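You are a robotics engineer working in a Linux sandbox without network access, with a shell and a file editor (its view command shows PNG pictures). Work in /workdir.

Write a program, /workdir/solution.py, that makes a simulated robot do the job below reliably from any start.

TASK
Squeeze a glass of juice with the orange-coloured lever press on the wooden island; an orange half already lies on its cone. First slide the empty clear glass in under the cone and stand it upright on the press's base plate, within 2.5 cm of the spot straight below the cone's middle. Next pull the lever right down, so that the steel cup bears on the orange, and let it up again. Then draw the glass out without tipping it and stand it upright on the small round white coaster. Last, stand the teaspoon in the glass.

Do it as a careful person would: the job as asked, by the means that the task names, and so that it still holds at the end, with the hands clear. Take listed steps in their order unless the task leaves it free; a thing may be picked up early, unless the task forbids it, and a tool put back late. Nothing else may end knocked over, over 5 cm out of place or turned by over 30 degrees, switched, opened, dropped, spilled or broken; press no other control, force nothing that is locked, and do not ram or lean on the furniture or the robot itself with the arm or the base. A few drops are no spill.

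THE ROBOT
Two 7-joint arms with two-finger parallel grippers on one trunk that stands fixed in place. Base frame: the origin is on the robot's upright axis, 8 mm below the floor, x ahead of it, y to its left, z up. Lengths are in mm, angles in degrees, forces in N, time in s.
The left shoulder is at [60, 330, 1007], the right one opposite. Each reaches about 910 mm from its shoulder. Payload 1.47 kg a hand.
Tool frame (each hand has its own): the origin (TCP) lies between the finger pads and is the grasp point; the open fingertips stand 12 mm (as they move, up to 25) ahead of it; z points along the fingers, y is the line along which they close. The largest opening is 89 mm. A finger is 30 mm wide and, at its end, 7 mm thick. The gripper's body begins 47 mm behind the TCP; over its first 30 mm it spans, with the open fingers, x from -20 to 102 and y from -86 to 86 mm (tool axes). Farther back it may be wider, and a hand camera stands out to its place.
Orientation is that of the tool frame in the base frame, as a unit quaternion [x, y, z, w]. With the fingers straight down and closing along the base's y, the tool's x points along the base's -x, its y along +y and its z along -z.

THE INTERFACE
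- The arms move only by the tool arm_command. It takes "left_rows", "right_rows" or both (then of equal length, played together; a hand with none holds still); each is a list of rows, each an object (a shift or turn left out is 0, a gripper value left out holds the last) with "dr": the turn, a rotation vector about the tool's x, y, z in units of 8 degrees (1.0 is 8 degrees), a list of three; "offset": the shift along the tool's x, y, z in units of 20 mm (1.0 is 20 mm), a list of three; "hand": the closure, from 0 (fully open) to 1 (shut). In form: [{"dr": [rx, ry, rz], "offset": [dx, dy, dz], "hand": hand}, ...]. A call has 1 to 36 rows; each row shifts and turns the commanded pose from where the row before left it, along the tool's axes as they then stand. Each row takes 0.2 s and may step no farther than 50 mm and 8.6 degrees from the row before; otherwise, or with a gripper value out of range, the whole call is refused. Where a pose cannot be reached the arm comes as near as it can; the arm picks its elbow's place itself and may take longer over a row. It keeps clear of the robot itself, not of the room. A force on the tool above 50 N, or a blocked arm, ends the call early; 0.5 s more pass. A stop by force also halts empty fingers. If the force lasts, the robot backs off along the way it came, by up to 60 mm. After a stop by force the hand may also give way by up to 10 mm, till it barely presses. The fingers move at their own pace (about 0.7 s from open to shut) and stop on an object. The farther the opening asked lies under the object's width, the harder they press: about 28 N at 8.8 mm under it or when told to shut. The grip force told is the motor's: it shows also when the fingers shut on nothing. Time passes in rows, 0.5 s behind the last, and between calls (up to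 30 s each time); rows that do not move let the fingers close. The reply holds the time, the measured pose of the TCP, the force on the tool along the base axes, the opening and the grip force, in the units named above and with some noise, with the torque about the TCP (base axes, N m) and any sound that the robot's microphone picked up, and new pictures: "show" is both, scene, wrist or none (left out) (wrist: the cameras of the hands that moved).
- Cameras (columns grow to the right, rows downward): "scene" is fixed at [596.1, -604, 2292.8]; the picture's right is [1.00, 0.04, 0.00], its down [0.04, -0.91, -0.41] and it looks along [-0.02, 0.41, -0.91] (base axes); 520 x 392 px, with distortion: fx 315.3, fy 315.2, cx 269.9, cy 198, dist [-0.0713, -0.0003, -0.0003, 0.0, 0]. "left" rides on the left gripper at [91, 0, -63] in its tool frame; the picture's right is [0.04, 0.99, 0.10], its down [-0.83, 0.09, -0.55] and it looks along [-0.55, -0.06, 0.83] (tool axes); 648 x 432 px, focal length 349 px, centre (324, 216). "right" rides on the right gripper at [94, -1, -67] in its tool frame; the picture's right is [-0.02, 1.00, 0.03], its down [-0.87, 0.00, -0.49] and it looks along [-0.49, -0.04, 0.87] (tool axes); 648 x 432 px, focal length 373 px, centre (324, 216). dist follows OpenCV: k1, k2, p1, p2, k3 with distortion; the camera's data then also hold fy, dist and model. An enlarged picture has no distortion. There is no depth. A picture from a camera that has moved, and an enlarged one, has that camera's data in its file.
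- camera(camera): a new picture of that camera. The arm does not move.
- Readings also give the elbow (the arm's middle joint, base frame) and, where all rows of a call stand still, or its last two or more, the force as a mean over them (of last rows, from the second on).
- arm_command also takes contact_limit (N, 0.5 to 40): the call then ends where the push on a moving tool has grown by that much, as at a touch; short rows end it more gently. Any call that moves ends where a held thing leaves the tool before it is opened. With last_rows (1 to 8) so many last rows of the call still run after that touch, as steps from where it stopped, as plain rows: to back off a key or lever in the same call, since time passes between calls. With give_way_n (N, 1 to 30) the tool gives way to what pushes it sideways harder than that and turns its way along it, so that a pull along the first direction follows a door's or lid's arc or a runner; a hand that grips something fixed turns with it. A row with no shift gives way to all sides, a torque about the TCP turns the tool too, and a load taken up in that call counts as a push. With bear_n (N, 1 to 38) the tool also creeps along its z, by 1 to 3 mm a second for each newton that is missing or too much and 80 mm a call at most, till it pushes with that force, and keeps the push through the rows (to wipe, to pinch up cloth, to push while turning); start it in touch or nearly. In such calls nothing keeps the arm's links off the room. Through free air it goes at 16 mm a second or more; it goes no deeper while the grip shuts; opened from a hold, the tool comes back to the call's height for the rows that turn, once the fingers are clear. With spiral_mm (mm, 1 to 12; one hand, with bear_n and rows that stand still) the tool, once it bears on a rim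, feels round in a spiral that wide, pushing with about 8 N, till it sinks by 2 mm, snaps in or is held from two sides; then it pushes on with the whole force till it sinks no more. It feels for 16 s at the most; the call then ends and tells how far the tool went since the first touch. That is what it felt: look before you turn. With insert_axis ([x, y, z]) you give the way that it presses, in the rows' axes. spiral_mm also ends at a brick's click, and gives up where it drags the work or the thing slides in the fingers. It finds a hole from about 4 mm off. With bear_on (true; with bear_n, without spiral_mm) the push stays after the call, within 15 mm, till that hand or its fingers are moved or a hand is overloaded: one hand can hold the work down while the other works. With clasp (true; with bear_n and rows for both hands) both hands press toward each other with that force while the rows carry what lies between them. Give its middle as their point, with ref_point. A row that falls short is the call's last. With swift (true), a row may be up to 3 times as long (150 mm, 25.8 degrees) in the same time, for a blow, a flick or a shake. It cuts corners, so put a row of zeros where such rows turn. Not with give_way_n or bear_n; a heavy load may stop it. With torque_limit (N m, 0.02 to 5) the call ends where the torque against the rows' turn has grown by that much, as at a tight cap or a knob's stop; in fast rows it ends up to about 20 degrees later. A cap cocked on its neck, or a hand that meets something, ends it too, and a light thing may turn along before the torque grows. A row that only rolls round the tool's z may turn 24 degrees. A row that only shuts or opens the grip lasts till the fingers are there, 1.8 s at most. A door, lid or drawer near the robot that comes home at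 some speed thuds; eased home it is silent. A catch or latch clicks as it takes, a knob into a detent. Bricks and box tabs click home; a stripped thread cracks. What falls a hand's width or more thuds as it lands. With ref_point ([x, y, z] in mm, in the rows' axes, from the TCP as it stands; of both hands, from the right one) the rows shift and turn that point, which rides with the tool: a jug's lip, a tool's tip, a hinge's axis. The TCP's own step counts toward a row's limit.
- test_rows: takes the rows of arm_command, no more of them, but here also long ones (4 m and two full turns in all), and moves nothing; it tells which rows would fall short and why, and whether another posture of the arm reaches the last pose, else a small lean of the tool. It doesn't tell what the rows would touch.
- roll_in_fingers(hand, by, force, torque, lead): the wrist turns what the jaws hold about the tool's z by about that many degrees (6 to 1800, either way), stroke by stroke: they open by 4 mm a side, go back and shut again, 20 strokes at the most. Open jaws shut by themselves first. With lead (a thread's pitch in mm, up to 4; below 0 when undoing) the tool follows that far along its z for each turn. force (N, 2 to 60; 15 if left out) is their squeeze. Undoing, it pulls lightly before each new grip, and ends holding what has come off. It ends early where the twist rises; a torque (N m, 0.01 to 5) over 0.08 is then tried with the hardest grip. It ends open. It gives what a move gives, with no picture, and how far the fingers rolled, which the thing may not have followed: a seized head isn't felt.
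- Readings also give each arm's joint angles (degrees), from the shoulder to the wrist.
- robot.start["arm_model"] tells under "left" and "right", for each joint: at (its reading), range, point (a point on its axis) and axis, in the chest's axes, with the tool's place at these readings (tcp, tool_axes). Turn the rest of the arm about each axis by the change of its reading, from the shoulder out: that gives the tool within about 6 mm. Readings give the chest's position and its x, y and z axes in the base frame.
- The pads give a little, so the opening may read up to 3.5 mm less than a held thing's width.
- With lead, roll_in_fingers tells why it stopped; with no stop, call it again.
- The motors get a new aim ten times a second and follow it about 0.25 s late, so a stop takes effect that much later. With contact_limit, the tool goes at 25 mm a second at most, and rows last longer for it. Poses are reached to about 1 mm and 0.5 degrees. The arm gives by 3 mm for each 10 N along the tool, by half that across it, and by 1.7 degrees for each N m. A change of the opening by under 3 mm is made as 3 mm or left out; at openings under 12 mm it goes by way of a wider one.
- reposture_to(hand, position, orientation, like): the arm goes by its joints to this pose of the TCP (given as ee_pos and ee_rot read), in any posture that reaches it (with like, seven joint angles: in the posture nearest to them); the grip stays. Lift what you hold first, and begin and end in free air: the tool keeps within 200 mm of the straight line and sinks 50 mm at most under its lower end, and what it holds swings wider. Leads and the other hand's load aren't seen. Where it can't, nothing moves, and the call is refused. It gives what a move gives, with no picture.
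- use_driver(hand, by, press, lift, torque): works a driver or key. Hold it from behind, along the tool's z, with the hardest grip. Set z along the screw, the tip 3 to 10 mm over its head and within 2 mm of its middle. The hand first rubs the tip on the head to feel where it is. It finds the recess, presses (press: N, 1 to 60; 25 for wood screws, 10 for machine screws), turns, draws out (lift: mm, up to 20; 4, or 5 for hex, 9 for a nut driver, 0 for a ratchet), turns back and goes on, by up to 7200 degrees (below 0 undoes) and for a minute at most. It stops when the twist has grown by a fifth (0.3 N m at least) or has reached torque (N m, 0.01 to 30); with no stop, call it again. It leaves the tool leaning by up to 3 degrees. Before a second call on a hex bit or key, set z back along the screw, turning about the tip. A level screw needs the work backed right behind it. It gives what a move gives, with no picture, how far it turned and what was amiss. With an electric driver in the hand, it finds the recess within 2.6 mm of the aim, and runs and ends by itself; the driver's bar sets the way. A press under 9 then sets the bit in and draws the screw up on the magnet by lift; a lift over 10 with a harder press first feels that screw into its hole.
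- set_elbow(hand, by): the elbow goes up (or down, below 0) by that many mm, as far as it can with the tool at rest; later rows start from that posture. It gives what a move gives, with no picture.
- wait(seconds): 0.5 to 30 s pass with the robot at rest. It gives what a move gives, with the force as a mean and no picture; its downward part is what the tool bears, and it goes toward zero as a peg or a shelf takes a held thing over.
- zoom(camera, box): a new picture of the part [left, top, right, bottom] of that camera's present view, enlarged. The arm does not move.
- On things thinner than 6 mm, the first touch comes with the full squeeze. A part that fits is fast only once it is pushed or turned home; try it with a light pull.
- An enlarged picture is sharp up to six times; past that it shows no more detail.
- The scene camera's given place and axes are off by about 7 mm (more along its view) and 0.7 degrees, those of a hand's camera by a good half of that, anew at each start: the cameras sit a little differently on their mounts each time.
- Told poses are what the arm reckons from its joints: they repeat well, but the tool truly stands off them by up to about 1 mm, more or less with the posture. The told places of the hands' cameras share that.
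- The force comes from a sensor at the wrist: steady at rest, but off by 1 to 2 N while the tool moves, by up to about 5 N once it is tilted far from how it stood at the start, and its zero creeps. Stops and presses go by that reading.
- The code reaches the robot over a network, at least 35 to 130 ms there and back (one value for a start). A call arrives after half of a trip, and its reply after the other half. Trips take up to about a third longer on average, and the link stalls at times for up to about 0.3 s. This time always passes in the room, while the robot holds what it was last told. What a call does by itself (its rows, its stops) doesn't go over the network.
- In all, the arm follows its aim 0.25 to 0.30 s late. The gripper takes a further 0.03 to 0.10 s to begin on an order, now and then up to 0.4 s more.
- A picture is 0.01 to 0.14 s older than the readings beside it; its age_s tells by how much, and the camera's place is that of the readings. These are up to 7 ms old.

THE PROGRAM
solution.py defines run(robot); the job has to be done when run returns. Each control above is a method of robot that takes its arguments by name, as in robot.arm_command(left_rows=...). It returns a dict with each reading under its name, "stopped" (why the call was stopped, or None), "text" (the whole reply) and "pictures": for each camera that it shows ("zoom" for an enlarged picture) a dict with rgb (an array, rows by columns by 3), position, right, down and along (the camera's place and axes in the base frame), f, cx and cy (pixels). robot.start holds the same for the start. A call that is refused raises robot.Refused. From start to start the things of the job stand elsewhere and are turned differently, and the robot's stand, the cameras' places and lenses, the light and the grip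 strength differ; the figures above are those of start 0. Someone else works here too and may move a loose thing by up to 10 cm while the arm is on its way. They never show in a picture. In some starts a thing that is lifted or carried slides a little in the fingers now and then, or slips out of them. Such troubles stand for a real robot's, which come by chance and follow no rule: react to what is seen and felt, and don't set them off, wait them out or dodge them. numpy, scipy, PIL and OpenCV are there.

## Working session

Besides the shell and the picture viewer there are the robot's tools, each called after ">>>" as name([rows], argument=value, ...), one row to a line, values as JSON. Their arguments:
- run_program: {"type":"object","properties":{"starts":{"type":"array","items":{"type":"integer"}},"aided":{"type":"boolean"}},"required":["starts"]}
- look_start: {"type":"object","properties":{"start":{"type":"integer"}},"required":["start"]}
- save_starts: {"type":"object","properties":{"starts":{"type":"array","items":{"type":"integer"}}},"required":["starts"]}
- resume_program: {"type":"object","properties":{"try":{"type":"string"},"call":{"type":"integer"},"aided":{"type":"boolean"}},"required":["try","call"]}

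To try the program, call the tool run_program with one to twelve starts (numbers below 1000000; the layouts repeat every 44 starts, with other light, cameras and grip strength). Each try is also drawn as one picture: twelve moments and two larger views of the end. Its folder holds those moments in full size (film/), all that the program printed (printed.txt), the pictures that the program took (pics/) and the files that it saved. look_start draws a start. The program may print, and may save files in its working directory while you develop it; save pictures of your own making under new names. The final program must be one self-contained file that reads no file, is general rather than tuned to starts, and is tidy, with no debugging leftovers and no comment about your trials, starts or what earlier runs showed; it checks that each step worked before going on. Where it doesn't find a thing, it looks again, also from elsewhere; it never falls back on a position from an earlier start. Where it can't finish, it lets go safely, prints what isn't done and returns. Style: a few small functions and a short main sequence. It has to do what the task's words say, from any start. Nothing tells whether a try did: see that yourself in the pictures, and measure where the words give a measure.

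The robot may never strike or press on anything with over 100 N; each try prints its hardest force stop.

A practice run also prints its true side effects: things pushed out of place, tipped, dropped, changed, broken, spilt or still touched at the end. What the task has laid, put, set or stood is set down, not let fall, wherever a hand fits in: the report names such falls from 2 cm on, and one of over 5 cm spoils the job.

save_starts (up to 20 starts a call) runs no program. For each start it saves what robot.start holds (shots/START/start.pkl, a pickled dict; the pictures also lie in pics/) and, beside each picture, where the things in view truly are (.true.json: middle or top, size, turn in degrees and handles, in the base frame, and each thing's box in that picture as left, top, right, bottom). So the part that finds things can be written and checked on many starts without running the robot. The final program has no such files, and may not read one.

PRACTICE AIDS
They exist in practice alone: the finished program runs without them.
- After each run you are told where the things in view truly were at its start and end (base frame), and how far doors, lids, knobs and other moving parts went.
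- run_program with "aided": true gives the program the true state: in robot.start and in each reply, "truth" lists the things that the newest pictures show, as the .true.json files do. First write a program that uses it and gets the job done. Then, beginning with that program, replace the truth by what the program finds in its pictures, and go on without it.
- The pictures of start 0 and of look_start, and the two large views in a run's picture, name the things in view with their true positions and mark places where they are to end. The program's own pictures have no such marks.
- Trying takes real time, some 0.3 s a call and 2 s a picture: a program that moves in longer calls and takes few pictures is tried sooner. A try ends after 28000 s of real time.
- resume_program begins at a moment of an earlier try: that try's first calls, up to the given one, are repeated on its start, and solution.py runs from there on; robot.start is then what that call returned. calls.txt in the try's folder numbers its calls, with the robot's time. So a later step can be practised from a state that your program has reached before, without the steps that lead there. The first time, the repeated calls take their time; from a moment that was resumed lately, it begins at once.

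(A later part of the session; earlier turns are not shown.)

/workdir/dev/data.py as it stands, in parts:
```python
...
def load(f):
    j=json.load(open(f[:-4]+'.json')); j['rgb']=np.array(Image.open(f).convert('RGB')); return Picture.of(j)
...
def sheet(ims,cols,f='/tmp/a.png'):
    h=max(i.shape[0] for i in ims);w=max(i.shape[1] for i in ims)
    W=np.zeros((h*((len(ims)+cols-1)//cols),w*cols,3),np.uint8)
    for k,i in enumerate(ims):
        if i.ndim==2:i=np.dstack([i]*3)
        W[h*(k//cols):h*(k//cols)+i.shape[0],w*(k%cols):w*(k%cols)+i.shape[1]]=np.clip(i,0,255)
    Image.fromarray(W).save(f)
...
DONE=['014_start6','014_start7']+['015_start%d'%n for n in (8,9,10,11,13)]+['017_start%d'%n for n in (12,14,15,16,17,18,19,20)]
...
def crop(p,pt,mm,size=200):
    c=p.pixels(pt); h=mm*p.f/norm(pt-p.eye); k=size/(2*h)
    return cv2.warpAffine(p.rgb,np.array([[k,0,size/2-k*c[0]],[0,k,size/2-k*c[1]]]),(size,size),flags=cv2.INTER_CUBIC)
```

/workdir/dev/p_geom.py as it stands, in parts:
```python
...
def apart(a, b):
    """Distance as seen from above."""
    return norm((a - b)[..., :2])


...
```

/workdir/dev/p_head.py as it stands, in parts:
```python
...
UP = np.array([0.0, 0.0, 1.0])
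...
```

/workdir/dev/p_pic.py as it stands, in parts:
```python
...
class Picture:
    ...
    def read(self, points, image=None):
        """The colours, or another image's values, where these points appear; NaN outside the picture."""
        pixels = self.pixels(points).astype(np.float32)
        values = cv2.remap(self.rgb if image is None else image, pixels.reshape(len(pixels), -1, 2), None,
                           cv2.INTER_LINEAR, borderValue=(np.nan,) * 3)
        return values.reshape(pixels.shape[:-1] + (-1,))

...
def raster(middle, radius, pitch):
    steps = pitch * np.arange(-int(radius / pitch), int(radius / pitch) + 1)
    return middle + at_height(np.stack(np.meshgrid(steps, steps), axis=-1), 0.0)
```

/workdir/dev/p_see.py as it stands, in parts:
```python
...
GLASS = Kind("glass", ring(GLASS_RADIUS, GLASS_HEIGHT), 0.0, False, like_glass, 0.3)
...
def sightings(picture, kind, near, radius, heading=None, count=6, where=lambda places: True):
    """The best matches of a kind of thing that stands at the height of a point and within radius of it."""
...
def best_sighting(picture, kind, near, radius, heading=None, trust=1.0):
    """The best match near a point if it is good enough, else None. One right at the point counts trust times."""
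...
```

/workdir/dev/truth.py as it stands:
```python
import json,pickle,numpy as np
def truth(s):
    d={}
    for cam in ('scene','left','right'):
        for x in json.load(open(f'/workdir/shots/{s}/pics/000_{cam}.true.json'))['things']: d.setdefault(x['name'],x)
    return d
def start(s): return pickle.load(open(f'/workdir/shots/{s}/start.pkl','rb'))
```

```bash
cd /workdir && cat dev/p_cell.py dev/p_job.py
```

```text
# ---------------------------------------------------------------- the workplace

class Cell:
    """The robot and what it knows of the table and the things on it."""

    def __init__(self, robot):
        self.robot, readings = robot, dict(robot.start)
        self.arms = [Arm(robot, name, readings) for name in ("left", "right")]
        self.scene, self.scene_errors = Picture.of(readings["pictures"]["scene"]), {}
        self.table, self.measured = USUAL_TABLE_HEIGHT, set()
        self.press = self.edge = self.clutter = self.glass = self.coaster = self.spoon = self.spoon_length = None
        self.squeezed = self.spoon_in_glass = False

    @property
    def spot(self):
        """The spot on the press's plate below the cone."""
        return self.press[:3, 3] + PLATE_TOP * UP

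    def depth(self, points):
        """How far points lie behind the table's near edge."""
        return (points - self.edge[:3, 3]) @ self.edge[:3, 0]

    def to_plate(self, points):
        return to_plate(((points - self.spot) @ self.press[:3, :3])[..., :2])

    def to_clutter(self, points):
        """How far points are, seen from above, from the things that have no part in the job."""
        if self.clutter is None:
            return np.zeros(points.shape[:-1])
        cells = np.clip((points[..., :2] + MAP_RADIUS) / MAP_PITCH + 0.5, 0, len(self.clutter) - 1).astype(int)
        return self.clutter[cells[..., 1], cells[..., 0]]

    def to_spoon(self, points):
        return to_rod(points, *placed(self.spoon, [[-55, 0, 0], [55, 0, 0]])) - 12

    def ground(self, point):
        """Where a thing would stand below this point: on the plate, the coaster or the table."""
        on_coaster = self.coaster is not None and apart(point, self.coaster) < 50
        return at_height(point, self.table + (PLATE_TOP if self.to_plate(point) < 0 else COASTER_TOP * on_coaster))

    def free_spots(self, wish, room, count=5):
        """Spots on the table with this much room round them, those nearest to the wished one first."""
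        spots = raster(at_height(wish, self.table), 500, 15.0).reshape(-1, 3)
        gaps = [self.to_clutter(spots), self.to_plate(spots), self.to_spoon(spots), self.depth(spots) - 15,
                apart(spots, self.glass) - 35, apart(spots, self.coaster) - 52]
        spots, chosen = spots[np.min(gaps, axis=0) > room], []
        while len(spots) and len(chosen) < count:
            chosen.append(spots[np.argmin(apart(spots, wish))])
            spots = spots[apart(spots, chosen[-1]) > 60]
        return chosen

    def hand_picture(self, arm):
        picture = Picture.of(self.robot.camera(camera=arm.name)["pictures"][arm.name])
        return replace(picture, eye=picture.eye + arm.pose[:3, :3] @ arm.camera_error)

    def scene_error(self, point):
        """The shift of the scene camera that puts it right at the measured place nearest to this point."""
        known = self.scene_errors.values()
        return min(known, key=lambda pair: apart(pair[0], point))[1] if known else np.zeros(3)

    def close_up(self, middle, radius, height=90.0):
        """An enlarged scene picture of the surroundings of a point; the whole picture if the point is outside."""
        pixels = self.scene.pixels(middle + np.vstack([ring(radius, 0.0), ring(radius, height)]))
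        box = np.clip([pixels.min(axis=0) - 5, pixels.max(axis=0) + 5], 0, self.scene.size).astype(int)
        if (box[1] - box[0]).min() < 20:
            return self.scene
        picture = Picture.of(self.robot.zoom(camera="scene", box=box.ravel().tolist())["pictures"]["zoom"])
        return replace(picture, eye=picture.eye + self.scene_error(middle))

    def from_scene(self, kind, near, radius=MOVED, heading=None, trust=1.0):
        """Look for a thing near a point in an enlarged scene picture."""
        height = LEVER_LENGTH + PIVOT[2] if kind is PRESS else 90.0
        return best_sighting(self.close_up(near, radius + kind.extent, height), kind, near, radius, heading, trust)

    def confirmed(self, kind, candidates):
        """The best of the most promising candidates at a closer look, or None."""
        found, tried = [], []
        for candidate in sorted(candidates, key=lambda sighting: -sighting.score):
            if candidate.score > 0.12 and len(tried) < 3 and all(apart(candidate.place, p) > 60 for p in tried):
                tried.append(candidate.place)
                found.append(self.from_scene(kind, candidate.place, 50.0))
        return max(filter(None, found), key=lambda sighting: sighting.score, default=None)

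    def patches(self):
        """The middles of patches that cover the table within reach."""
        middles = at_height(placed(self.edge, [[x, y, 0] for x in (130, 370) for y in range(-960, 961, 240)]), self.table)
        return [m for m in middles if min(apart(m, arm.shoulder) for arm in self.arms) < 950]

    def search(self, kind, near, close_ups):
        """Find a thing: where it was, else anywhere on the table, else with the hands' cameras."""
        found = near is not None and self.from_scene(kind, near)
        if not found:
            close_ups[:] = close_ups or [(middle, self.close_up(middle, 220.0)) for middle in self.patches()]
            found = self.confirmed(kind, [sighting for middle, picture in close_ups for sighting in
                                          sightings(picture, kind, middle, 175.0, where=lambda p: self.depth(p) > 5)])
        for middle in sorted(self.patches(), key=lambda m: apart(m, 0 * UP if near is None else near)):
            move = not found and plan(self, view_motion(middle, 450.0))
            if move:
                move.arm.go(*move.way, step=48)
                found = best_sighting(self.hand_picture(move.arm), kind, middle, 200.0)
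                self.park()
        if not found:
            raise Trouble(f"the {kind.name} is nowhere to be seen")
        return found

    def place_press(self, sighting):
        self.press = sighting.pose @ pose_of(at_height(-PLATE_MIDDLE, 0.0), np.eye(3))

    def watch_press(self):
        """See whether the press still stands where it did, and follow it if it doesn't."""
        middle = placed(self.press, [at_height(PLATE_MIDDLE, 0.0)])[0]
        found = self.from_scene(PRESS, middle, heading=heading_of(self.press[:3, 0]), trust=1.5)
        if found and (apart(found.place, middle) > 8 or norm(found.pose[:3, 0] - self.press[:3, 0]) > 0.06):
            note("PRESS MOVED", found.place - middle)  #DEV
            self.place_press(found)
            self.measured.discard("press")

    def watch_coaster(self):
        found = self.from_scene(COASTER, at_height(self.coaster, self.table))
        if found:
            self.coaster = found.place + COASTER_TOP * UP

    def find_press(self):
        middle = np.array([600.0, 0.0, self.table])
        found = self.confirmed(PRESS, sightings(self.scene, PRESS, middle, 800.0, count=25))
        if found:
            self.place_press(found)

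    def park(self):
        """Take the arms to the robot's sides, out of the scene camera's way."""
        for arm in self.arms:
            if arm.opening < OPEN - 3:
                arm.open_to(OPEN)
            if norm((arm.pose - arm.tool(arm.parked))[:3, 3]) < 20:
                continue
            if self.press is None:
                arm.move(*arm.tool(np.linspace(arm.joints, arm.parked, 6)), contact_limit=10)
                continue
            cost, _, way = best_way(self, arm, park_motion, np.zeros((1, 8)), arm.parked[None], 300)
            move = None if np.isfinite(cost) else plan(self, park_motion, [arm])
            if np.isfinite(cost) or move:
                arm.move(*(move.way if move else way), step=48)
            note("park", arm.name, "%.1f" % cost, (arm.joints - arm.parked).round())  #DEV

    def map_clutter(self, view, places):
        """Map what is on the table apart from the job's things, and from what they and the arms hide."""
        seen = np.isfinite(view.rgb[..., 0])
        taken = ~bare_wood(view, self.press) & (self.depth(places) > np.where(seen, 25, 150))
        near = taken & seen & (self.depth(places) < 650)
        points = places[near]
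        rays = view.eye - points
        gaps = [room_distance(self, points + rays * height / rays[:, 2:], ["clutter"]) for height in range(0, 620, 25)]
        for arm in self.arms:
            gaps += [norm(np.cross(centre - points, rays)) / norm(rays) - radius - 15
                     for centre, radius in zip(*arm.balls(arm.joints))]
        if self.spoon is not None:
            gaps += [apart(points, self.coaster) - 50, self.to_spoon(points)]
        taken[near] = np.min(gaps, axis=0) > 25
        blobs, _ = ndimage.label(ndimage.binary_opening(ndimage.binary_closing(taken), iterations=2))
        taken = (blobs > 0) & (np.bincount(blobs.ravel())[blobs] > 60)
        self.clutter = MAP_PITCH * ndimage.distance_transform_edt(~taken)
        draw_map(self, view, taken)  #DEV

    def survey(self):
        """With the arms out of the way, see where everything is."""
        if self.press is None:
            self.find_press()
        self.park()
        scene = Picture.of(self.robot.camera(camera="scene")["pictures"]["scene"])
        self.scene = replace(scene, eye=scene.eye + self.scene_error(0 * UP if self.press is None else self.spot))
        if self.press is None:
            self.find_press()
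        if self.press is None:
            raise Trouble("the press is nowhere to be seen")
        self.watch_press()
        view = self.scene.from_above(self.table * UP, MAP_RADIUS, MAP_PITCH)
        places, close_ups = raster(self.table * UP, MAP_RADIUS, MAP_PITCH), []
        self.edge = table_edge(view, places, self.press)
        if self.glass is None or apart(self.glass, self.spot) > 70:
            self.glass = self.ground(self.search(GLASS, self.glass, close_ups).place)
        near = None if self.coaster is None else at_height(self.coaster, self.table)
        laden = near is not None and apart(near, self.glass) < 100 and self.from_scene(LADEN_COASTER, near)
        self.coaster = (laden or self.search(COASTER, near, close_ups)).place + COASTER_TOP * UP
        if not self.spoon_in_glass:
            self.place_spoon(self.search(SPOON, None if self.spoon is None else self.ground(self.spoon[:3, 3]), close_ups))
        self.map_clutter(view, places)

    def place_spoon(self, sighting):
        self.spoon, self.spoon_length = sighting.pose, sighting.size * np.ptp(SPOON.outline[:, 0])


# ---------------------------------------------------------------- the job

def calibrate_hand_cameras(cell):
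    for arm in cell.arms:
        first, picture = Picture.of(cell.robot.start["pictures"][arm.name]), cell.hand_picture(arm)
        error, contrast = camera_error(replace(picture, rgb=np.maximum(first.rgb, picture.rgb)), arm.pose)
        note("camera", arm.name, error, "%.2f" % contrast)  #DEV
        if contrast > 0.15:
            arm.camera_error += error


def touch_table(cell):
    """Find the table's height with the fingertips."""
    calibrate_hand_cameras(cell)
    shoulder = min((arm.shoulder for arm in cell.arms), key=lambda point: apart(point, cell.coaster))
    wish = shoulder + max(400, 80 - cell.depth(shoulder)) * cell.edge[:3, 0]
    move = begin(cell, map(touch_motion, cell.free_spots(wish, 110, 3) + cell.free_spots(wish, 60)), "touch the table")
    move.arm.open_to(PINCH_OPENING)
    move.go("near")
    if not move.arm.lower(70):
        raise Trouble("the fingers don't find the table")
    cell.press[2, 3] = cell.glass[2] = cell.table = move.arm.pose[2, 3] - FINGER_TIP
    cell.measured.add("table")
    note("table", cell.table, move.arm.force)  #DEV
    move.go("above")


def measure(cell, kind, near, heading=None):
    """Measure a thing's place with a hand's camera, and correct the scene camera round there by it."""
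    afar = cell.from_scene(kind, near, heading=heading)
    toward = None if heading is None else heading + 90
    views = [view_motion(near + 20 * UP, kind.extent + distance, toward) for distance in (250, 350, 500)]
    move = begin(cell, views, "see the " + kind.name)
    close = best_sighting(cell.hand_picture(move.arm), kind, near, MOVED, heading)
    if not close:
        raise Trouble(f"the hand's camera doesn't see the {kind.name}")
    cell.park()
    again = afar and cell.from_scene(kind, afar.place, heading=heading, trust=1.5)
    if again and apart(again.place, afar.place) < 5:
        cell.scene_errors[kind.name] = close.place, cell.scene_error(near) + close.place - afar.place
        cell.measured.add(kind.name)
        note("measured", kind.name, close.place, "scene error", cell.scene_errors[kind.name][1])  #DEV
    return close


def measure_press(cell):
    cell.place_press(measure(cell, PRESS, cell.press[:3, 3], heading_of(cell.press[:3, 0])))
    note("press", cell.press[:3, 3], heading_of(cell.press[:3, 0]).round(1))  #DEV


def measure_coaster(cell):
    cell.coaster = measure(cell, COASTER, at_height(cell.coaster, cell.table)).place + COASTER_TOP * UP


def see_glass(cell, arm):
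    """Find the glass anew with a hand's camera or from the scene; returns how far off it was."""
    picture, before = cell.hand_picture(arm), cell.glass
    found = best_sighting(picture, GLASS, before, MOVED, trust=1.5)
    if found and cell.ground(found.place)[2] != before[2]:
        found = best_sighting(picture, GLASS, cell.ground(found.place), 60.0)
    found = found or cell.from_scene(GLASS, before)
    cell.glass = cell.ground(found.place) if found else None
    if not found:
        raise Trouble("the glass is not where it was")
    return apart(cell.glass, before)


def see_spoon(cell, arm):
    """Find the spoon anew with a hand's camera or from the scene; returns how far off it was."""
    before = cell.spoon
    found = (best_sighting(cell.hand_picture(arm), SPOON, before[:3, 3], MOVED, trust=3.0)
             or cell.from_scene(SPOON, before[:3, 3]))
    if not found:
        raise Trouble("the spoon is not where it was")
    cell.place_spoon(found)
    return norm(placed(cell.spoon - before, SPOON.outline)).max()


def close_in(move, see):
    """Go up to a thing, looking again until it is just where the hand expects it."""
    see(move.cell, move.arm)
    for _ in range(4):
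        move.adjust("near")
        move.go("near", step=20)
        if see(move.cell, move.arm) < 6:
            return
    raise Trouble("the thing to take doesn't stay in its place")


def carry_glass(cell, goal, watch_goal):
    """Carry the glass to goal(); where no arm reaches both places, put it down between the arms."""
    between_arms = [lambda spot=spot: spot for spot in cell.free_spots(cell.edge[:3, 3] + 130 * cell.edge[:3, 0], 60)]
    move = begin(cell, [glass_motion(cell, place) for place in [goal] + between_arms], "carry the glass")
    arm = move.arm
    close_in(move, see_glass)
    move.go("take", step=12)
    try:
        arm.grip(*GLASS_WIDTHS)
        move.go("lifted", step=8)
        move.trail.clear()
        cell.hand_picture(arm)  #DEV
        move.go("out", "via", step=12, swing=4)
        for leg in ("entry", "over"):
            watch_goal()
            move.adjust("entry", settled=1)
            move.go("entry", leg, step=5, swing=2, contact_limit=8)
    except Trouble:
        if arm.holds(*GLASS_WIDTHS):
            arm.move(*move.trail[::-1], step=12, swing=4)
        raise
    finally:
        set_glass_down(cell, arm)


def set_glass_down(cell, arm):
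    """Lower the glass until it stands, let go, draw back and see where it is."""
    cell.glass = cell.ground(shifted(arm.pose, GRIP_AHEAD)[:3, 3])
    if arm.holds(*GLASS_WIDTHS):
        cell.hand_picture(arm)  #DEV
        touched = arm.lower(arm.pose[2, 3] - cell.glass[2] - GRIP_HEIGHT + 7)
        note("   down", touched, arm.pose[2, 3] - cell.glass[2] - GRIP_HEIGHT, arm.force)  #DEV
    arm.open_to(OPEN)
    arm.move(shifted(arm.aim, -75, 3), shifted(arm.aim, -130, 60), step=20)
    see_glass(cell, arm)


def put_glass_under_cone(cell):
    carry_glass(cell, lambda: cell.spot, cell.watch_press)


def put_glass_on_coaster(cell):
    carry_glass(cell, lambda: cell.coaster, cell.watch_coaster)


def squeeze(cell):
    """Pull the lever right down on the orange and lead it up again."""
    move = begin(cell, [lever_motion(cell)], "work the lever")
    arm = move.arm

    def arc(*angles):
        return [cell.press @ lever_frame(angle) @ lever_hold(move.choice, angle)[0] for angle in angles]

    def pulled():
        _, y, z = placed(np.linalg.inv(cell.press @ lever_frame(0)), [arm.pose[:3, 3]])[0]
        return np.degrees(np.arctan2(-y, z))

    cell.watch_press()
    move.adjust("standoff")
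    move.go("standoff", "take", step=15)
    try:
        arm.grip(20, 36)
        arm.go(*arc(*np.linspace(0, LEVER_FREE, 18)), step=15, swing=5)
        arm.rest()
        idle = arm.force
        note("   free", pulled(), idle, arm.readings[arm.name + "_moment"], arm.opening)  #DEV
        angle, push, stop = LEVER_FREE + 2, 0.0, None
        while not stop and push < LEVER_PUSH and norm(arm.force) < 43 and pulled() < LEVER_TRAVEL + 1 > angle - 15:
            angle += 1.5 if push < 22 else 0.6
            stop = arm.move(*arc(angle), step=3)
            arm.rest()
            push = (arm.force - idle) @ (cell.press @ lever_frame(angle))[:3, 1]
            note("   lever", angle, "%.1f" % pulled(), "push %.1f" % push, arm.force - idle, arm.opening)  #DEV
            cell.squeezed |= pulled() > LEVER_TRAVEL - 4 and push > 10
        arm.rest(1.5)
    finally:
        arm.move(*arc(*np.linspace(max(pulled(), 0), 0, 22)), step=15, swing=5)
        arm.open_to(OPEN)
        move.go("clear", step=20)


def pinch_spoon(move):
    """Feel the table on both sides of the spoon's handle and pinch the handle just above it."""
    arm = move.arm
    close_in(move, see_spoon)
    arm.open_to(PINCH_OPENING)
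    arm.go(shifted(move.pose("take"), up=8), step=15)
    arm.lower(16)
    note("   touch", arm.pose[2, 3] - move.pose("take")[2, 3], arm.force)  #DEV
    arm.go(shifted(arm.aim, up=0.8))
    arm.grip(*SPOON_WIDTHS)


def lay_spoon_down(move, leg):
    arm = move.arm
    if arm.holds(*SPOON_WIDTHS):
        arm.move(*move.trail[:0:-1], shifted(move.pose(leg), up=12), step=15, swing=5)
        arm.lower(15)
    arm.open_to(PINCH_OPENING)
    arm.move(shifted(arm.aim, -40, 50), step=20)


def fetch_spoon(cell):
    """Bring a spoon that lies too far away for the fingers to stand upright nearer."""
    middle = cell.spoon[:3, 3]
    shoulder = min((arm.shoulder for arm in cell.arms), key=lambda point: apart(point, middle))
    wish = middle + (shoulder - middle) * (1 - 480 / apart(shoulder, middle))
    move = begin(cell, [fetch_motion(cell, spot) for spot in cell.free_spots(wish, 55)], "reach the spoon")
    try:
        pinch_spoon(move)
        move.go("raised", "over", step=12)
    finally:
        move.trail.clear()
        lay_spoon_down(move, "leave")


def put_spoon_in_glass(cell):
    move = plan(cell, spoon_motion(cell))
    if not move:
        return fetch_spoon(cell)
    arm = move.arm
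    arm.go(*move.way, step=48)
    try:
        pinch_spoon(move)
        move.trail.clear()
        move.go("raised", "via", step=15, swing=5)
        found = cell.from_scene(GLASS, cell.glass)
        if found and apart(found.place, cell.glass) > 12:
            raise Trouble("the glass has been moved")
        move.go("over", step=15, swing=5)
        cell.hand_picture(arm)  #DEV
        stands = arm.lower(122) and abs(arm.pose[2, 3] - move.pose("leave")[2, 3]) < 15
        note("   in", stands, arm.pose[2, 3] - move.pose("leave")[2, 3], arm.force, arm.opening)  #DEV
        if not stands or not arm.holds(*SPOON_WIDTHS):
            raise Trouble("the spoon didn't reach the glass's floor")
    except Trouble:
        move.trail += [move.pose("over")] * (len(move.trail) == 3)
        lay_spoon_down(move, "take")
        raise
    arm.open_to(30)
    cell.spoon_in_glass = True
    move.go("back", "clear", step=15)
    arm.open_to(OPEN)
    see_glass(cell, arm)


def remaining(cell):
    """The steps that are still to do, each with the words for it."""
    def glass_at(place):
        return cell.glass is not None and apart(cell.glass, place) < 17

    if "table" not in cell.measured:
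        yield touch_table, "feeling the table's height"
    if not cell.squeezed:
        if "press" not in cell.measured:
            yield measure_press, "measuring the press's place"
        if cell.press is None or not glass_at(cell.spot):
            yield put_glass_under_cone, "standing the glass under the cone"
        yield squeeze, "squeezing the orange"
    if "coaster" not in cell.measured:
        yield measure_coaster, "measuring the coaster's place"
    if not cell.squeezed or not glass_at(cell.coaster):
        yield put_glass_on_coaster, "standing the glass on the coaster"
    if not cell.spoon_in_glass:
        yield put_spoon_in_glass, "standing the spoon in the glass"


def run(robot):
    cell, troubles = Cell(robot), []
    for _ in range(ATTEMPTS):
        try:
            cell.survey()
            step, _ = next(remaining(cell), (None, None))
            if step is None:
                print("The job is done.")
                return
            if _N[0] > 15: break  #DEV
            note("STEP", step.__name__, robot.wait(seconds=0.5)["time_s"])  #DEV
            step(cell)
        except (Trouble, robot.Refused) as trouble:
            print("Trouble:", trouble)
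            note("TROUBLE", trouble)  #DEV
            troubles.append(str(trouble))
            if len(troubles) > 3 or "nowhere" in troubles[-1]: break  #DEV
            if troubles.count(troubles[-1]) > 3:
                break
    cell.park()
    print("Not done:", ", ".join(words for _, words in remaining(cell)))
```

```bash
cd /workdir && cat dev/data.py dev/t_juice.py dev/offline.py summ.py lg.sh; ls; ls runs 2>/dev/null | head -50
```

```text
import sys,glob,json,time,os;sys.path.insert(0,'/workdir/dev')
from truth import *
from PIL import Image
import numpy as np
def src(names='head dev geom arm plan motion pic see cell job'): return ''.join(open(f'/workdir/dev/p_{n}.py').read() for n in names.split() if os.path.exists(f'/workdir/dev/p_{n}.py'))
exec(compile(src(),'lib','exec'))
note=lambda *a:print(*a)
np.set_printoptions(precision=1,suppress=True,linewidth=170)
def load(f):
    j=json.load(open(f[:-4]+'.json')); j['rgb']=np.array(Image.open(f).convert('RGB')); return Picture.of(j)
def tiles(d): return [load(f) for f in sorted(glob.glob(d+'/pics/*zoom.png'))[:9]]
def hands(d): return [load(f) for f in sorted(glob.glob(d+'/pics/*_left.png')+glob.glob(d+'/pics/*_right.png')) if '000_' not in f]
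S10=[1,4,5,9,10,14,15,19,21,23,27,30]
class T:
    def __init__(s,n):
        t=truth(n); st=t['citrus press cup stand']; s.table=st['top'][2]-18
        s.press=pose_of(at_height(st['top'],s.table),turn(2,st['yaw']-180)); s.glass=at_height(t['juice glass']['centre'],s.table); s.gsize=t['juice glass']['size']
        s.coaster=at_height(t['coaster']['centre'],s.table+5.5); s.csize=t['coaster']['size'][0]; sp=t['teaspoon']; s.spoon_length=sp['size'][0]
        R=turn(2,sp['yaw']+180); s.spoon=pose_of(at_height(sp['centre'],s.table)-R[:,0]*s.spoon_length/2,R); s.spoon_mid=at_height(sp['centre'],s.table); s.t=t
def sheet(ims,cols,f='/tmp/a.png'):
    h=max(i.shape[0] for i in ims);w=max(i.shape[1] for i in ims)
    W=np.zeros((h*((len(ims)+cols-1)//cols),w*cols,3),np.uint8)
    for k,i in enumerate(ims):
        if i.ndim==2:i=np.dstack([i]*3)
        W[h*(k//cols):h*(k//cols)+i.shape[0],w*(k%cols):w*(k%cols)+i.shape[1]]=np.clip(i,0,255)
    Image.fromarray(W).save(f)
def dang(a,b): return (heading_of(a[:3,0])-heading_of(b[:3,0])+180)%360-180
def ground(p,px,z):
    r=p.axes@np.r_[(np.array(px)-p.centre)/p.f,1]; return p.eye+r*(z-p.eye[2])/r[2]
def held(run):
    "hand pictures taken with the camera low and level (glass work)"
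    out=[]
    for f in sorted(glob.glob(f'/workdir/runs/{run}/pics/*_left.json')+glob.glob(f'/workdir/runs/{run}/pics/*_right.json')):
        j=json.load(open(f))
        if j['position'][2]<1095 and j['along'][2]>-0.68: out.append(f[:-5]+'.png')
    return out
import re
DONE=['014_start6','014_start7']+['015_start%d'%n for n in (8,9,10,11,13)]+['017_start%d'%n for n in (12,14,15,16,17,18,19,20)]
def lastglass(r): return np.array([float(x) for x in re.findall(r'see glass hand \[([^\]]*)\]',open(f'/workdir/runs/{r}/log.txt').read())[-1].split()])
def crop(p,pt,mm,size=200):
    c=p.pixels(pt); h=mm*p.f/norm(pt-p.eye); k=size/(2*h)
    return cv2.warpAffine(p.rgb,np.array([[k,0,size/2-k*c[0]],[0,k,size/2-k*c[1]]]),(size,size),flags=cv2.INTER_CUBIC)
exec(open('/workdir/dev/data.py').read())
note=lambda *a:0
ims=[[],[]]
for r in DONE:
    L=open(f'/workdir/runs/{r}/log.txt').read(); P=f'/workdir/runs/{r}/pics/'
    g=np.array([float(x) for x in re.findall(r'see glass scene \[([^\]]*)\]',L)[-1].split()])
    fs=sorted(glob.glob(P+'*scene.png')+glob.glob(P+'*zoom.png')); idx=[i for i,f in enumerate(fs) if 'scene' in f][-2:]
    o=[]
    for k,i in enumerate(idx):
        p=load(fs[i+2]); s=best_sighting(p,GLASS,g,135)
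        pts=raster(s.place+26*UP,22,1.0); rgb=p.read(pts); inside=apart(pts,s.place)<21
        sat=(rgb[...,0]-rgb[...,2])/(rgb[...,0]+rgb[...,2]+20); med=np.percentile(sat[inside],75)
        pale=inside&(sat<0.6*med)
        o.append('%.2f %3d %3d'%(med,pale.sum(),ndimage.binary_opening(pale).sum())); ims[k].append(cv2.resize(np.where(ndimage.binary_opening(pale)[...,None],[0,0,255],rgb*(0.5+0.5*inside[...,None])).astype(np.float32),None,fx=2,fy=2))
    print(r,o)
sheet(ims[0]+ims[1],len(DONE))
exec(open('/workdir/dev/data.py').read())
cv2.setNumThreads(1); os.chdir('/tmp')
note=lambda *a:print(*[str(x).replace('_motion','') for x in a[(a[0]=='plan'):(6 if a[1:2]==('lever_motion',) else 4)]],end='; ') if a[0]!='park' or a[2]=='inf' else 0
class R: pass
def sim(arm,*poses,**k):
    q=arm.joints[None]
    for g in poses:
        for p in between(arm.tool(q),g[None],15,4): q=arm.stepped(q,p)
    arm.readings[arm.name+'_joint angles']=q[0]*arm.signs; t=arm.tool(q[0]); arm.aim=t
    arm.readings[arm.name+'_ee_pos']=t[:3,3]; arm.readings[arm.name+'_ee_rot']=Rotation.from_matrix(t[:3,:3]).as_quat()
Arm.move=sim
def make(n):
    r=R(); r.start=start(n); c=Cell(r); t=T(n)
    c.table,c.press,c.glass,c.coaster,c.spoon_length=t.table,t.press,t.glass,t.coaster,t.spoon_length; c.spoon=pose_of(t.spoon_mid,t.spoon[:3,:3])
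    mid=placed(t.press,[[0,20,0]])[0]; s=max(sightings(c.scene,PRESS,mid,60,heading_of(t.press[:3,0]),2),key=lambda s:s.score); c.scene.eye+=mid-s.place
    view=c.scene.from_above(c.table*UP,MAP_RADIUS,MAP_PITCH); places=raster(c.table*UP,MAP_RADIUS,MAP_PITCH)
    c.edge=table_edge(view,places,c.press); c.map_clutter(view,places); return c
def do(c,ms):
    try: m=begin(c,ms,'')
    except Trouble: print('FAIL!!',end=' ');return
    legs=m.motion(m.arm,m.choice)[0]; sim(m.arm,*[p[0] for p,_ in legs.values()]); return m
def carry(c,goal):
    for k in range(3):
        m=do(c,[glass_motion(c,lambda s=s:s) for s in [goal]+c.free_spots(c.edge[:3,3]+130*c.edge[:3,0],60)])
        if not m: break
        c.glass=c.ground(shifted(m.pose('leave'),GRIP_AHEAD)[:3,3]); c.park()
        if apart(c.glass,goal)<10: return
    c.glass=goal
if __name__=='__main__':
  for n in map(int,sys.argv[1:]):
    t0=time.time(); c=make(n);print(n,end=': '); c.park()
    sh=min((a.shoulder for a in c.arms),key=lambda p:apart(p,c.coaster))
    do(c,map(touch_motion,c.free_spots(sh+max(400,80-c.depth(sh))*c.edge[:3,0],55))); c.park()
    do(c,[view_motion(c.press[:3,3]+20*UP,d,heading_of(c.press[:3,0])+90) for d in (400,500)]); c.park()
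    carry(c,c.spot); do(c,[lever_motion(c)]); c.park(); carry(c,c.coaster)
    for k in range(3):
        m=plan(c,spoon_motion(c))
        if m: break
        mid=c.spoon[:3,3]; sh=min((a.shoulder for a in c.arms),key=lambda p:apart(p,mid))
        m=do(c,[fetch_motion(c,s) for s in c.free_spots(mid+(sh-mid)*(1-480/apart(sh,mid)),55)])
        if not m: break
        c.spoon=m.pose('leave')@np.linalg.inv(m.pose('take'))@c.spoon; c.park()
    print('%.0fs'%(time.time()-t0),flush=True)
import sys,re,glob
exec(open('/workdir/dev/data.py').read())
def vec(s): return np.array([float(x) for x in s.split()])
for d in sorted(glob.glob(f'/workdir/runs/{sys.argv[1]}_start*'),key=lambda s:int(s.split('start')[1])):
    n=int(d.split('start')[1]); L=open(d+'/log.txt').read()
    steps=re.split(r'^STEP ',L,flags=re.M); out=[]
    try: t=T(n)
    except Exception: t=None
    for s in steps[1:]:
        name=s.split()[0]
        g=re.findall(r'see glass hand \[([^\]]*)\] off \[([^\]]*)\].*score ([\d.]+)',s)
        plan_=re.findall(r'^plan \w+ (\w)\w+ ([\d.]+) (\d+)',s,flags=re.M); pl=''.join(f'{a}{c}{"!" if k!="400" else ""}' for a,c,k in plan_)+'N'*s.count('NOPLAN')
        if name.startswith('put_glass'):
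            w=[float(x) for x in re.findall(r'(?:lifted|out|via|entry|over) \[[^\]]*\] w ([\d.]+)',s)] or [0]; dn=re.findall(r'down (\w+) ([-\d.]+)',s)
            e=''
            if t and g and 'cone' in name: e=' err%.0f'%apart(vec(g[-1][0]),t.press[:3,3])
            out.append(f"{name[-4:]}:{pl}{e} off{'/'.join('%.0f'%norm(vec(x[1])) for x in g)} sc{min([x[2] for x in g] or ['-'])} dw{max(w)-min(w):.1f} dn{','.join(b+('' if a=='True' else 'F') for a,b in dn)}")
        if name=='squeeze':
            l=re.findall(r'lever [\d.]+ ([\d.]+) push ([-\d.]+)',s); out.append(f"lev:{pl} {l[-1][0]}@{l[-1][1]}" if l else 'lev:none')
        if 'spoon' in name: out.append(f"sp:{pl} in{re.findall(r'   in [TF]\w+ ([-\d.]+)',s)} sc{min(re.findall(r'see spoon hand.*score ([\d.]+)',s) or ['-'])}".replace("'",""))
    mv=[(k,int(norm(vec(o)))) for k,o,sc in re.findall(r'see (glass|coaster|spoon) \w+ \[[^\]]*\] off \[([^\]]*)\].*score ([\d.]+)',L[L.index('STEP'):] if 'STEP' in L else '') if norm(vec(o))>38 and float(sc)>.36]
    print(n,' | '.join(out),mv or '','PM'*L.count('PRESS MOVED'),'T'*L.count('TROUBLE'))
#!/bin/bash
# lg.sh run start from-pattern [n]
awk "/$3/{p=1} p{print}" /workdir/runs/$1_start$2/log.txt | grep -v -E "^park" | sed 's/the force on the tool changed by as much as was asked; /contact/' | cut -c1-140 | head -${4:-40}
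__pycache__
build.sh
dev
lg.sh
mont.py
pics
runs
shots
solution.py
start0
summ.py
tab.py
003_start0
004_start0
005_start0
006_start0
007_start0
008_start0
009_start0
010_start1
010_start10
010_start14
010_start15
010_start19
010_start21
010_start23
010_start27
010_start30
010_start4
010_start5
010_start9
011_start0
011_start1
011_start4
012_start0
012_start1
012_start4
013_start0
013_start2
013_start5
014_start3
014_start6
014_start7
014_start8
015_start10
015_start11
015_start12
015_start13
015_start8
015_start9
016_start11
017_start12
017_start14
017_start15
017_start16
017_start17
017_start18
017_start19
017_start20
```

```bash
cd /workdir && export OMP_NUM_THREADS=1 && cat > dev/t_juice.py <<'E'
exec(open('/workdir/dev/data.py').read())
note=lambda *a:0
ims=[[],[]]
for r in DONE:
    L=open(f'/workdir/runs/{r}/log.txt').read(); P=f'/workdir/runs/{r}/pics/'
    g=np.array([float(x) for x in re.findall(r'see glass scene \[([^\]]*)\]',L)[-1].split()])
    fs=sorted(glob.glob(P+'*scene.png')+glob.glob(P+'*zoom.png')); idx=[i for i,f in enumerate(fs) if 'scene' in f][-2:]
    o=[]
    for k,i in enumerate(idx):
        for f in fs[i+2:i+5]:
            p=load(f); s=best_sighting(p,GLASS,g,135)
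            if s: break
        if not s: o.append('none'); ims[k].append(np.zeros((90,90,3))); continue
        pts=raster(s.place+26*UP,22,1.0); rgb=p.read(pts); inside=apart(pts,s.place)<21
        sat=(rgb[...,0]-rgb[...,2])/(rgb[...,0]+rgb[...,2]+20); med=np.percentile(sat[inside],75)
        pale=inside&(sat<0.6*med)
        o.append('%.2f %3d %3d'%(med,pale.sum(),ndimage.binary_opening(pale).sum())); ims[k].append(cv2.resize(np.where(ndimage.binary_opening(pale)[...,None],[0,0,255],rgb*(0.5+0.5*inside[...,None])).astype(np.float32),None,fx=2,fy=2))
    print(r,o)
sheet(ims[0]+ims[1],len(DONE))
E
python3 dev/t_juice.py
```

```text
014_start6 ['0.79  22   0', '0.82 351 301']
014_start7 ['0.59  27   5', '0.60 271 246']
015_start8 ['0.82   0   0', 'none']
015_start9 ['0.72   0   0', '0.74 333 328']
015_start10 ['0.79   0   0', '0.74 250 245']
015_start11 ['0.63  17   0', '0.66 350 307']
015_start13 ['0.74  32   0', '0.74 252 205']
017_start12 ['0.88  39  27', '0.83 258 233']
017_start14 ['0.81   0   0', '0.79 249 240']
017_start15 ['0.70  52  43', '0.64 389 378']
017_start16 ['0.79   1   0', '0.78 372 360']
017_start17 ['0.67   0   0', '0.68 306 289']
017_start18 ['0.73  41  16', '0.75 262 232']
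017_start19 ['0.66   0   0', '0.67 265 263']
017_start20 ['0.65   0   0', '0.65 222 221']
```

View /tmp/a.png

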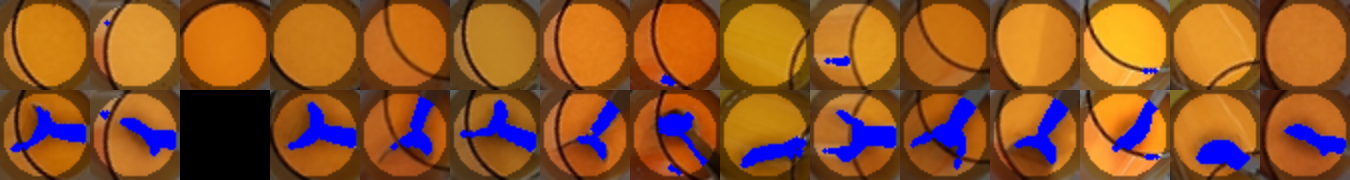

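```bash
cd /workdir && tail -22 runs/015_start8/log.txt | cut -c1-150; ls runs/015_start8/pics | grep png | tail -12; grep -h "see glass scene" runs/017_*/log.txt | awk '{print $NF}' | sort -n | head -20 | tr '\n' ' '
```

```text
STEP put_spoon_in_glass 259.3
plan spoon_motion right 1.7 400 [0.67, 0.78, 0.01, 0.66, -0.15, -0.35]
      see spoon hand [ 408.8 -426.   895.3] off [ 2.4 -2.1] h 105.2 size 0.999 score 0.73
   near [ 396.3 -383.5  954.4] w 88.8 F [-0.4 -0.2 -0.3]
      see spoon hand [ 409.2 -426.1  895.3] off [ 0.4 -0.1] h 104.9 size 1.000 score 0.76
      > 271.3 ['stopped in row 6 (right hand): the force on the tool changed by as much as was asked; ']
   touch -0.2 [-0.2 -0.3  0. ]
   grip 13.2 25.4 [-0.2 -0.1 -0.5]
   raised [ 396.1 -383.9 1070.2] w 13.2 F [-0.2 -0.2 -0.9]
   via [ 381.9 -262.3 1118.9] w 13.2 F [-0.1  0.1 -1.2]
      see glass scene [ 358.  -113.9  900.8] off [ 0. -0.] h 0.0 size 1.012 score 0.57
   over [ 366.1 -133.1 1119.6] w 13.2 F [-0.1 -0.1 -0.4]
      > 288.0 ['stopped in row 28 (right hand): the force on the tool changed by as much as was asked; ']
   in True -1.3 [-0.2  0.2  0. ] 13.2
   back [ 405.4 -202.1 1044.3] w 30.5 F [-0.2  0.5 -0.5]
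   clear [ 418.8 -228.6 1091.7] w 30.5 F [-0.2  0.1 -0.7]
      see glass hand [ 358.9 -113.5  900.8] off [0.9 0.3] h 0.0 size 0.991 score 0.51
park right 0.5 [ 3. -1. -1.  0. -1.  1.  2.]
      see press scene [513.9 229.1 895.3] off [0.1 0.4] h -37.6 size 0.983 score 0.55
      see glass scene [ 355.7 -117.8  900.8] off [-3.2 -4.3] h 0.0 size 1.058 score 0.15
      see glass scene [ 358.6 -113.2  895.3] off [2.5 4.3] h 0.0 size 1.009 score 0.69
      see coaster scene [ 358.1 -114.   895.3] off [ 0.  -0.1] h 0.0 size 0.958 score 0.72
238_zoom.png
239_zoom.png
240_zoom.png
241_zoom.png
242_zoom.png
243_zoom.png
244_zoom.png
245_zoom.png
246_zoom.png
247_zoom.png
248_zoom.png
249_zoom.png
0.09 0.09 0.10 0.12 0.14 0.45 0.52 0.52 0.52 0.52 0.53 0.53 0.54 0.54 0.54 0.55 0.56 0.56 0.57 0.59 
```

```bash
cd /workdir && export OMP_NUM_THREADS=1 && grep -B3 -A2 -E "see glass scene.*score 0\.(0|1)" runs/017_*/log.txt | cut -c1-170 | head -60; cat > /tmp/t.py <<'E'
exec(open('/workdir/dev/data.py').read())
P='/workdir/runs/015_start8/pics/'
fs=sorted(glob.glob(P+'*scene.png')+glob.glob(P+'*zoom.png')); i=[i for i,f in enumerate(fs) if 'scene' in f][-1]
p=load(fs[i+2]); g=np.array([358.6,-113.2,900.8])
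for s in sightings(p,GLASS,g,135): print(s.place,s.size,s.score)
sheet([p.rgb,crop(p,g+40*UP,90,390)],2)
E
python3 /tmp/t.py
```

```text
runs/017_start12/log.txt-park right 0.4 [ 49. -22.   2.  -5. -19.  23.  36.]
runs/017_start12/log.txt-      see press scene [ 725.4 -244.6  900. ] off [0.  0.3] h -46.6 size 0.977 score 0.54
runs/017_start12/log.txt-      see glass scene [ 313.  -532.4  900. ] off [-0.7 -1.2] h 0.0 size 0.994 score 0.72
runs/017_start12/log.txt:      see glass scene [ 560.6 -551.   900. ] off [ 2.3 -0.4] h 0.0 size 0.911 score 0.09
runs/017_start12/log.txt:      see glass scene [ 718.  -167.7  900. ] off [ 0.4 -0. ] h 0.0 size 0.962 score 0.10
runs/017_start12/log.txt-      see coaster scene [ 486.5 -704.4  900. ] off [-0.2 -0. ] h 0.0 size 0.997 score 0.85
runs/017_start12/log.txt-      see spoon scene [ 187.5 -669.6  900. ] off [ 0.1 -0.1] h -88.5 size 0.992 score 0.78
--
runs/017_start16/log.txt-   grip 13.3 27.9 [ 0.7 -0.6  0.1]
runs/017_start16/log.txt-   raised [ 699.3 -412.  1077.8] w 13.3 F [ 0.5 -0.3 -0.4]
runs/017_start16/log.txt-   via [ 551.1 -374.5 1138.4] w 13.3 F [ 0.7 -0.9 -0.3]
runs/017_start16/log.txt:      see glass scene [ 568.1 -259.1  908.4] off [2.7 0.8] h 0.0 size 0.918 score 0.14
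runs/017_start16/log.txt-   over [ 560.6 -251.5 1139. ] w 13.3 F [ 1.  -1.9  0.1]
runs/017_start16/log.txt-      > 312.6 ['stopped in row 30 (right hand): the force on the tool changed by as much as was asked; ']
--
runs/017_start18/log.txt-      see press scene [734.7 240.8 900. ] off [ 3.7 -1.6] h -39.8 size 1.005 score 0.52
runs/017_start18/log.txt-PRESS MOVED [ 3.7 -1.6  0. ]
runs/017_start18/log.txt-      see glass scene [ 737.4 -216.1  900. ] off [-0.8  1.3] h 0.0 size 0.990 score 0.71
runs/017_start18/log.txt:      see glass scene [822.  -73.1 900. ] off [ 2.3 -0.7] h 0.0 size 1.002 score 0.12
runs/017_start18/log.txt-      see coaster scene [ 604.4 -391.1  900. ] off [-0.4  0.1] h 0.0 size 1.013 score 0.86
runs/017_start18/log.txt-      see spoon scene [ 788.4 -317.9  900. ] off [-0.4 -0.5] h 162.7 size 1.005 score 0.97
--
runs/017_start18/log.txt-   grip 13.2 28.2 [-0.8  0.5  0.2]
runs/017_start18/log.txt-   raised [ 558.6 -262.3 1077.9] w 13.2 F [-0.8  0.3 -0.1]
runs/017_start18/log.txt-   via [ 571.9 -324.7 1126.9] w 13.2 F [-1.   0.1 -0.3]
runs/017_start18/log.txt:      see glass scene [ 475.4 -367.4  908.3] off [-129.5   25.7] h 0.0 size 0.945 score 0.09
runs/017_start18/log.txt-   over [ 588.  -413.5 1126.6] w 13.2 F [-1.1  0.2 -0.3]
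runs/017_start18/log.txt-      > 408.3 ['stopped in row 29 (right hand): the force on the tool changed by as much as was asked; ']
[ 345.6 -127.9  900.8] 1.0565277033447722 0.14810122054773353
[ 331.4 -130.4  900.8] 1.0898038428800363 0.038720098816901305
[ 347.6 -144.8  900.8] 1.0905013003104913 0.046342284706932954
[233.2 -62.  900.8] 0.9920445254117336 0.05646527330824425
[ 280.7 -185.1  900.8] 1.016431076061983 0.01918589144489588
[290.4 -81.5 900.8] 0.9355826993716597 0.02423671960802635
```

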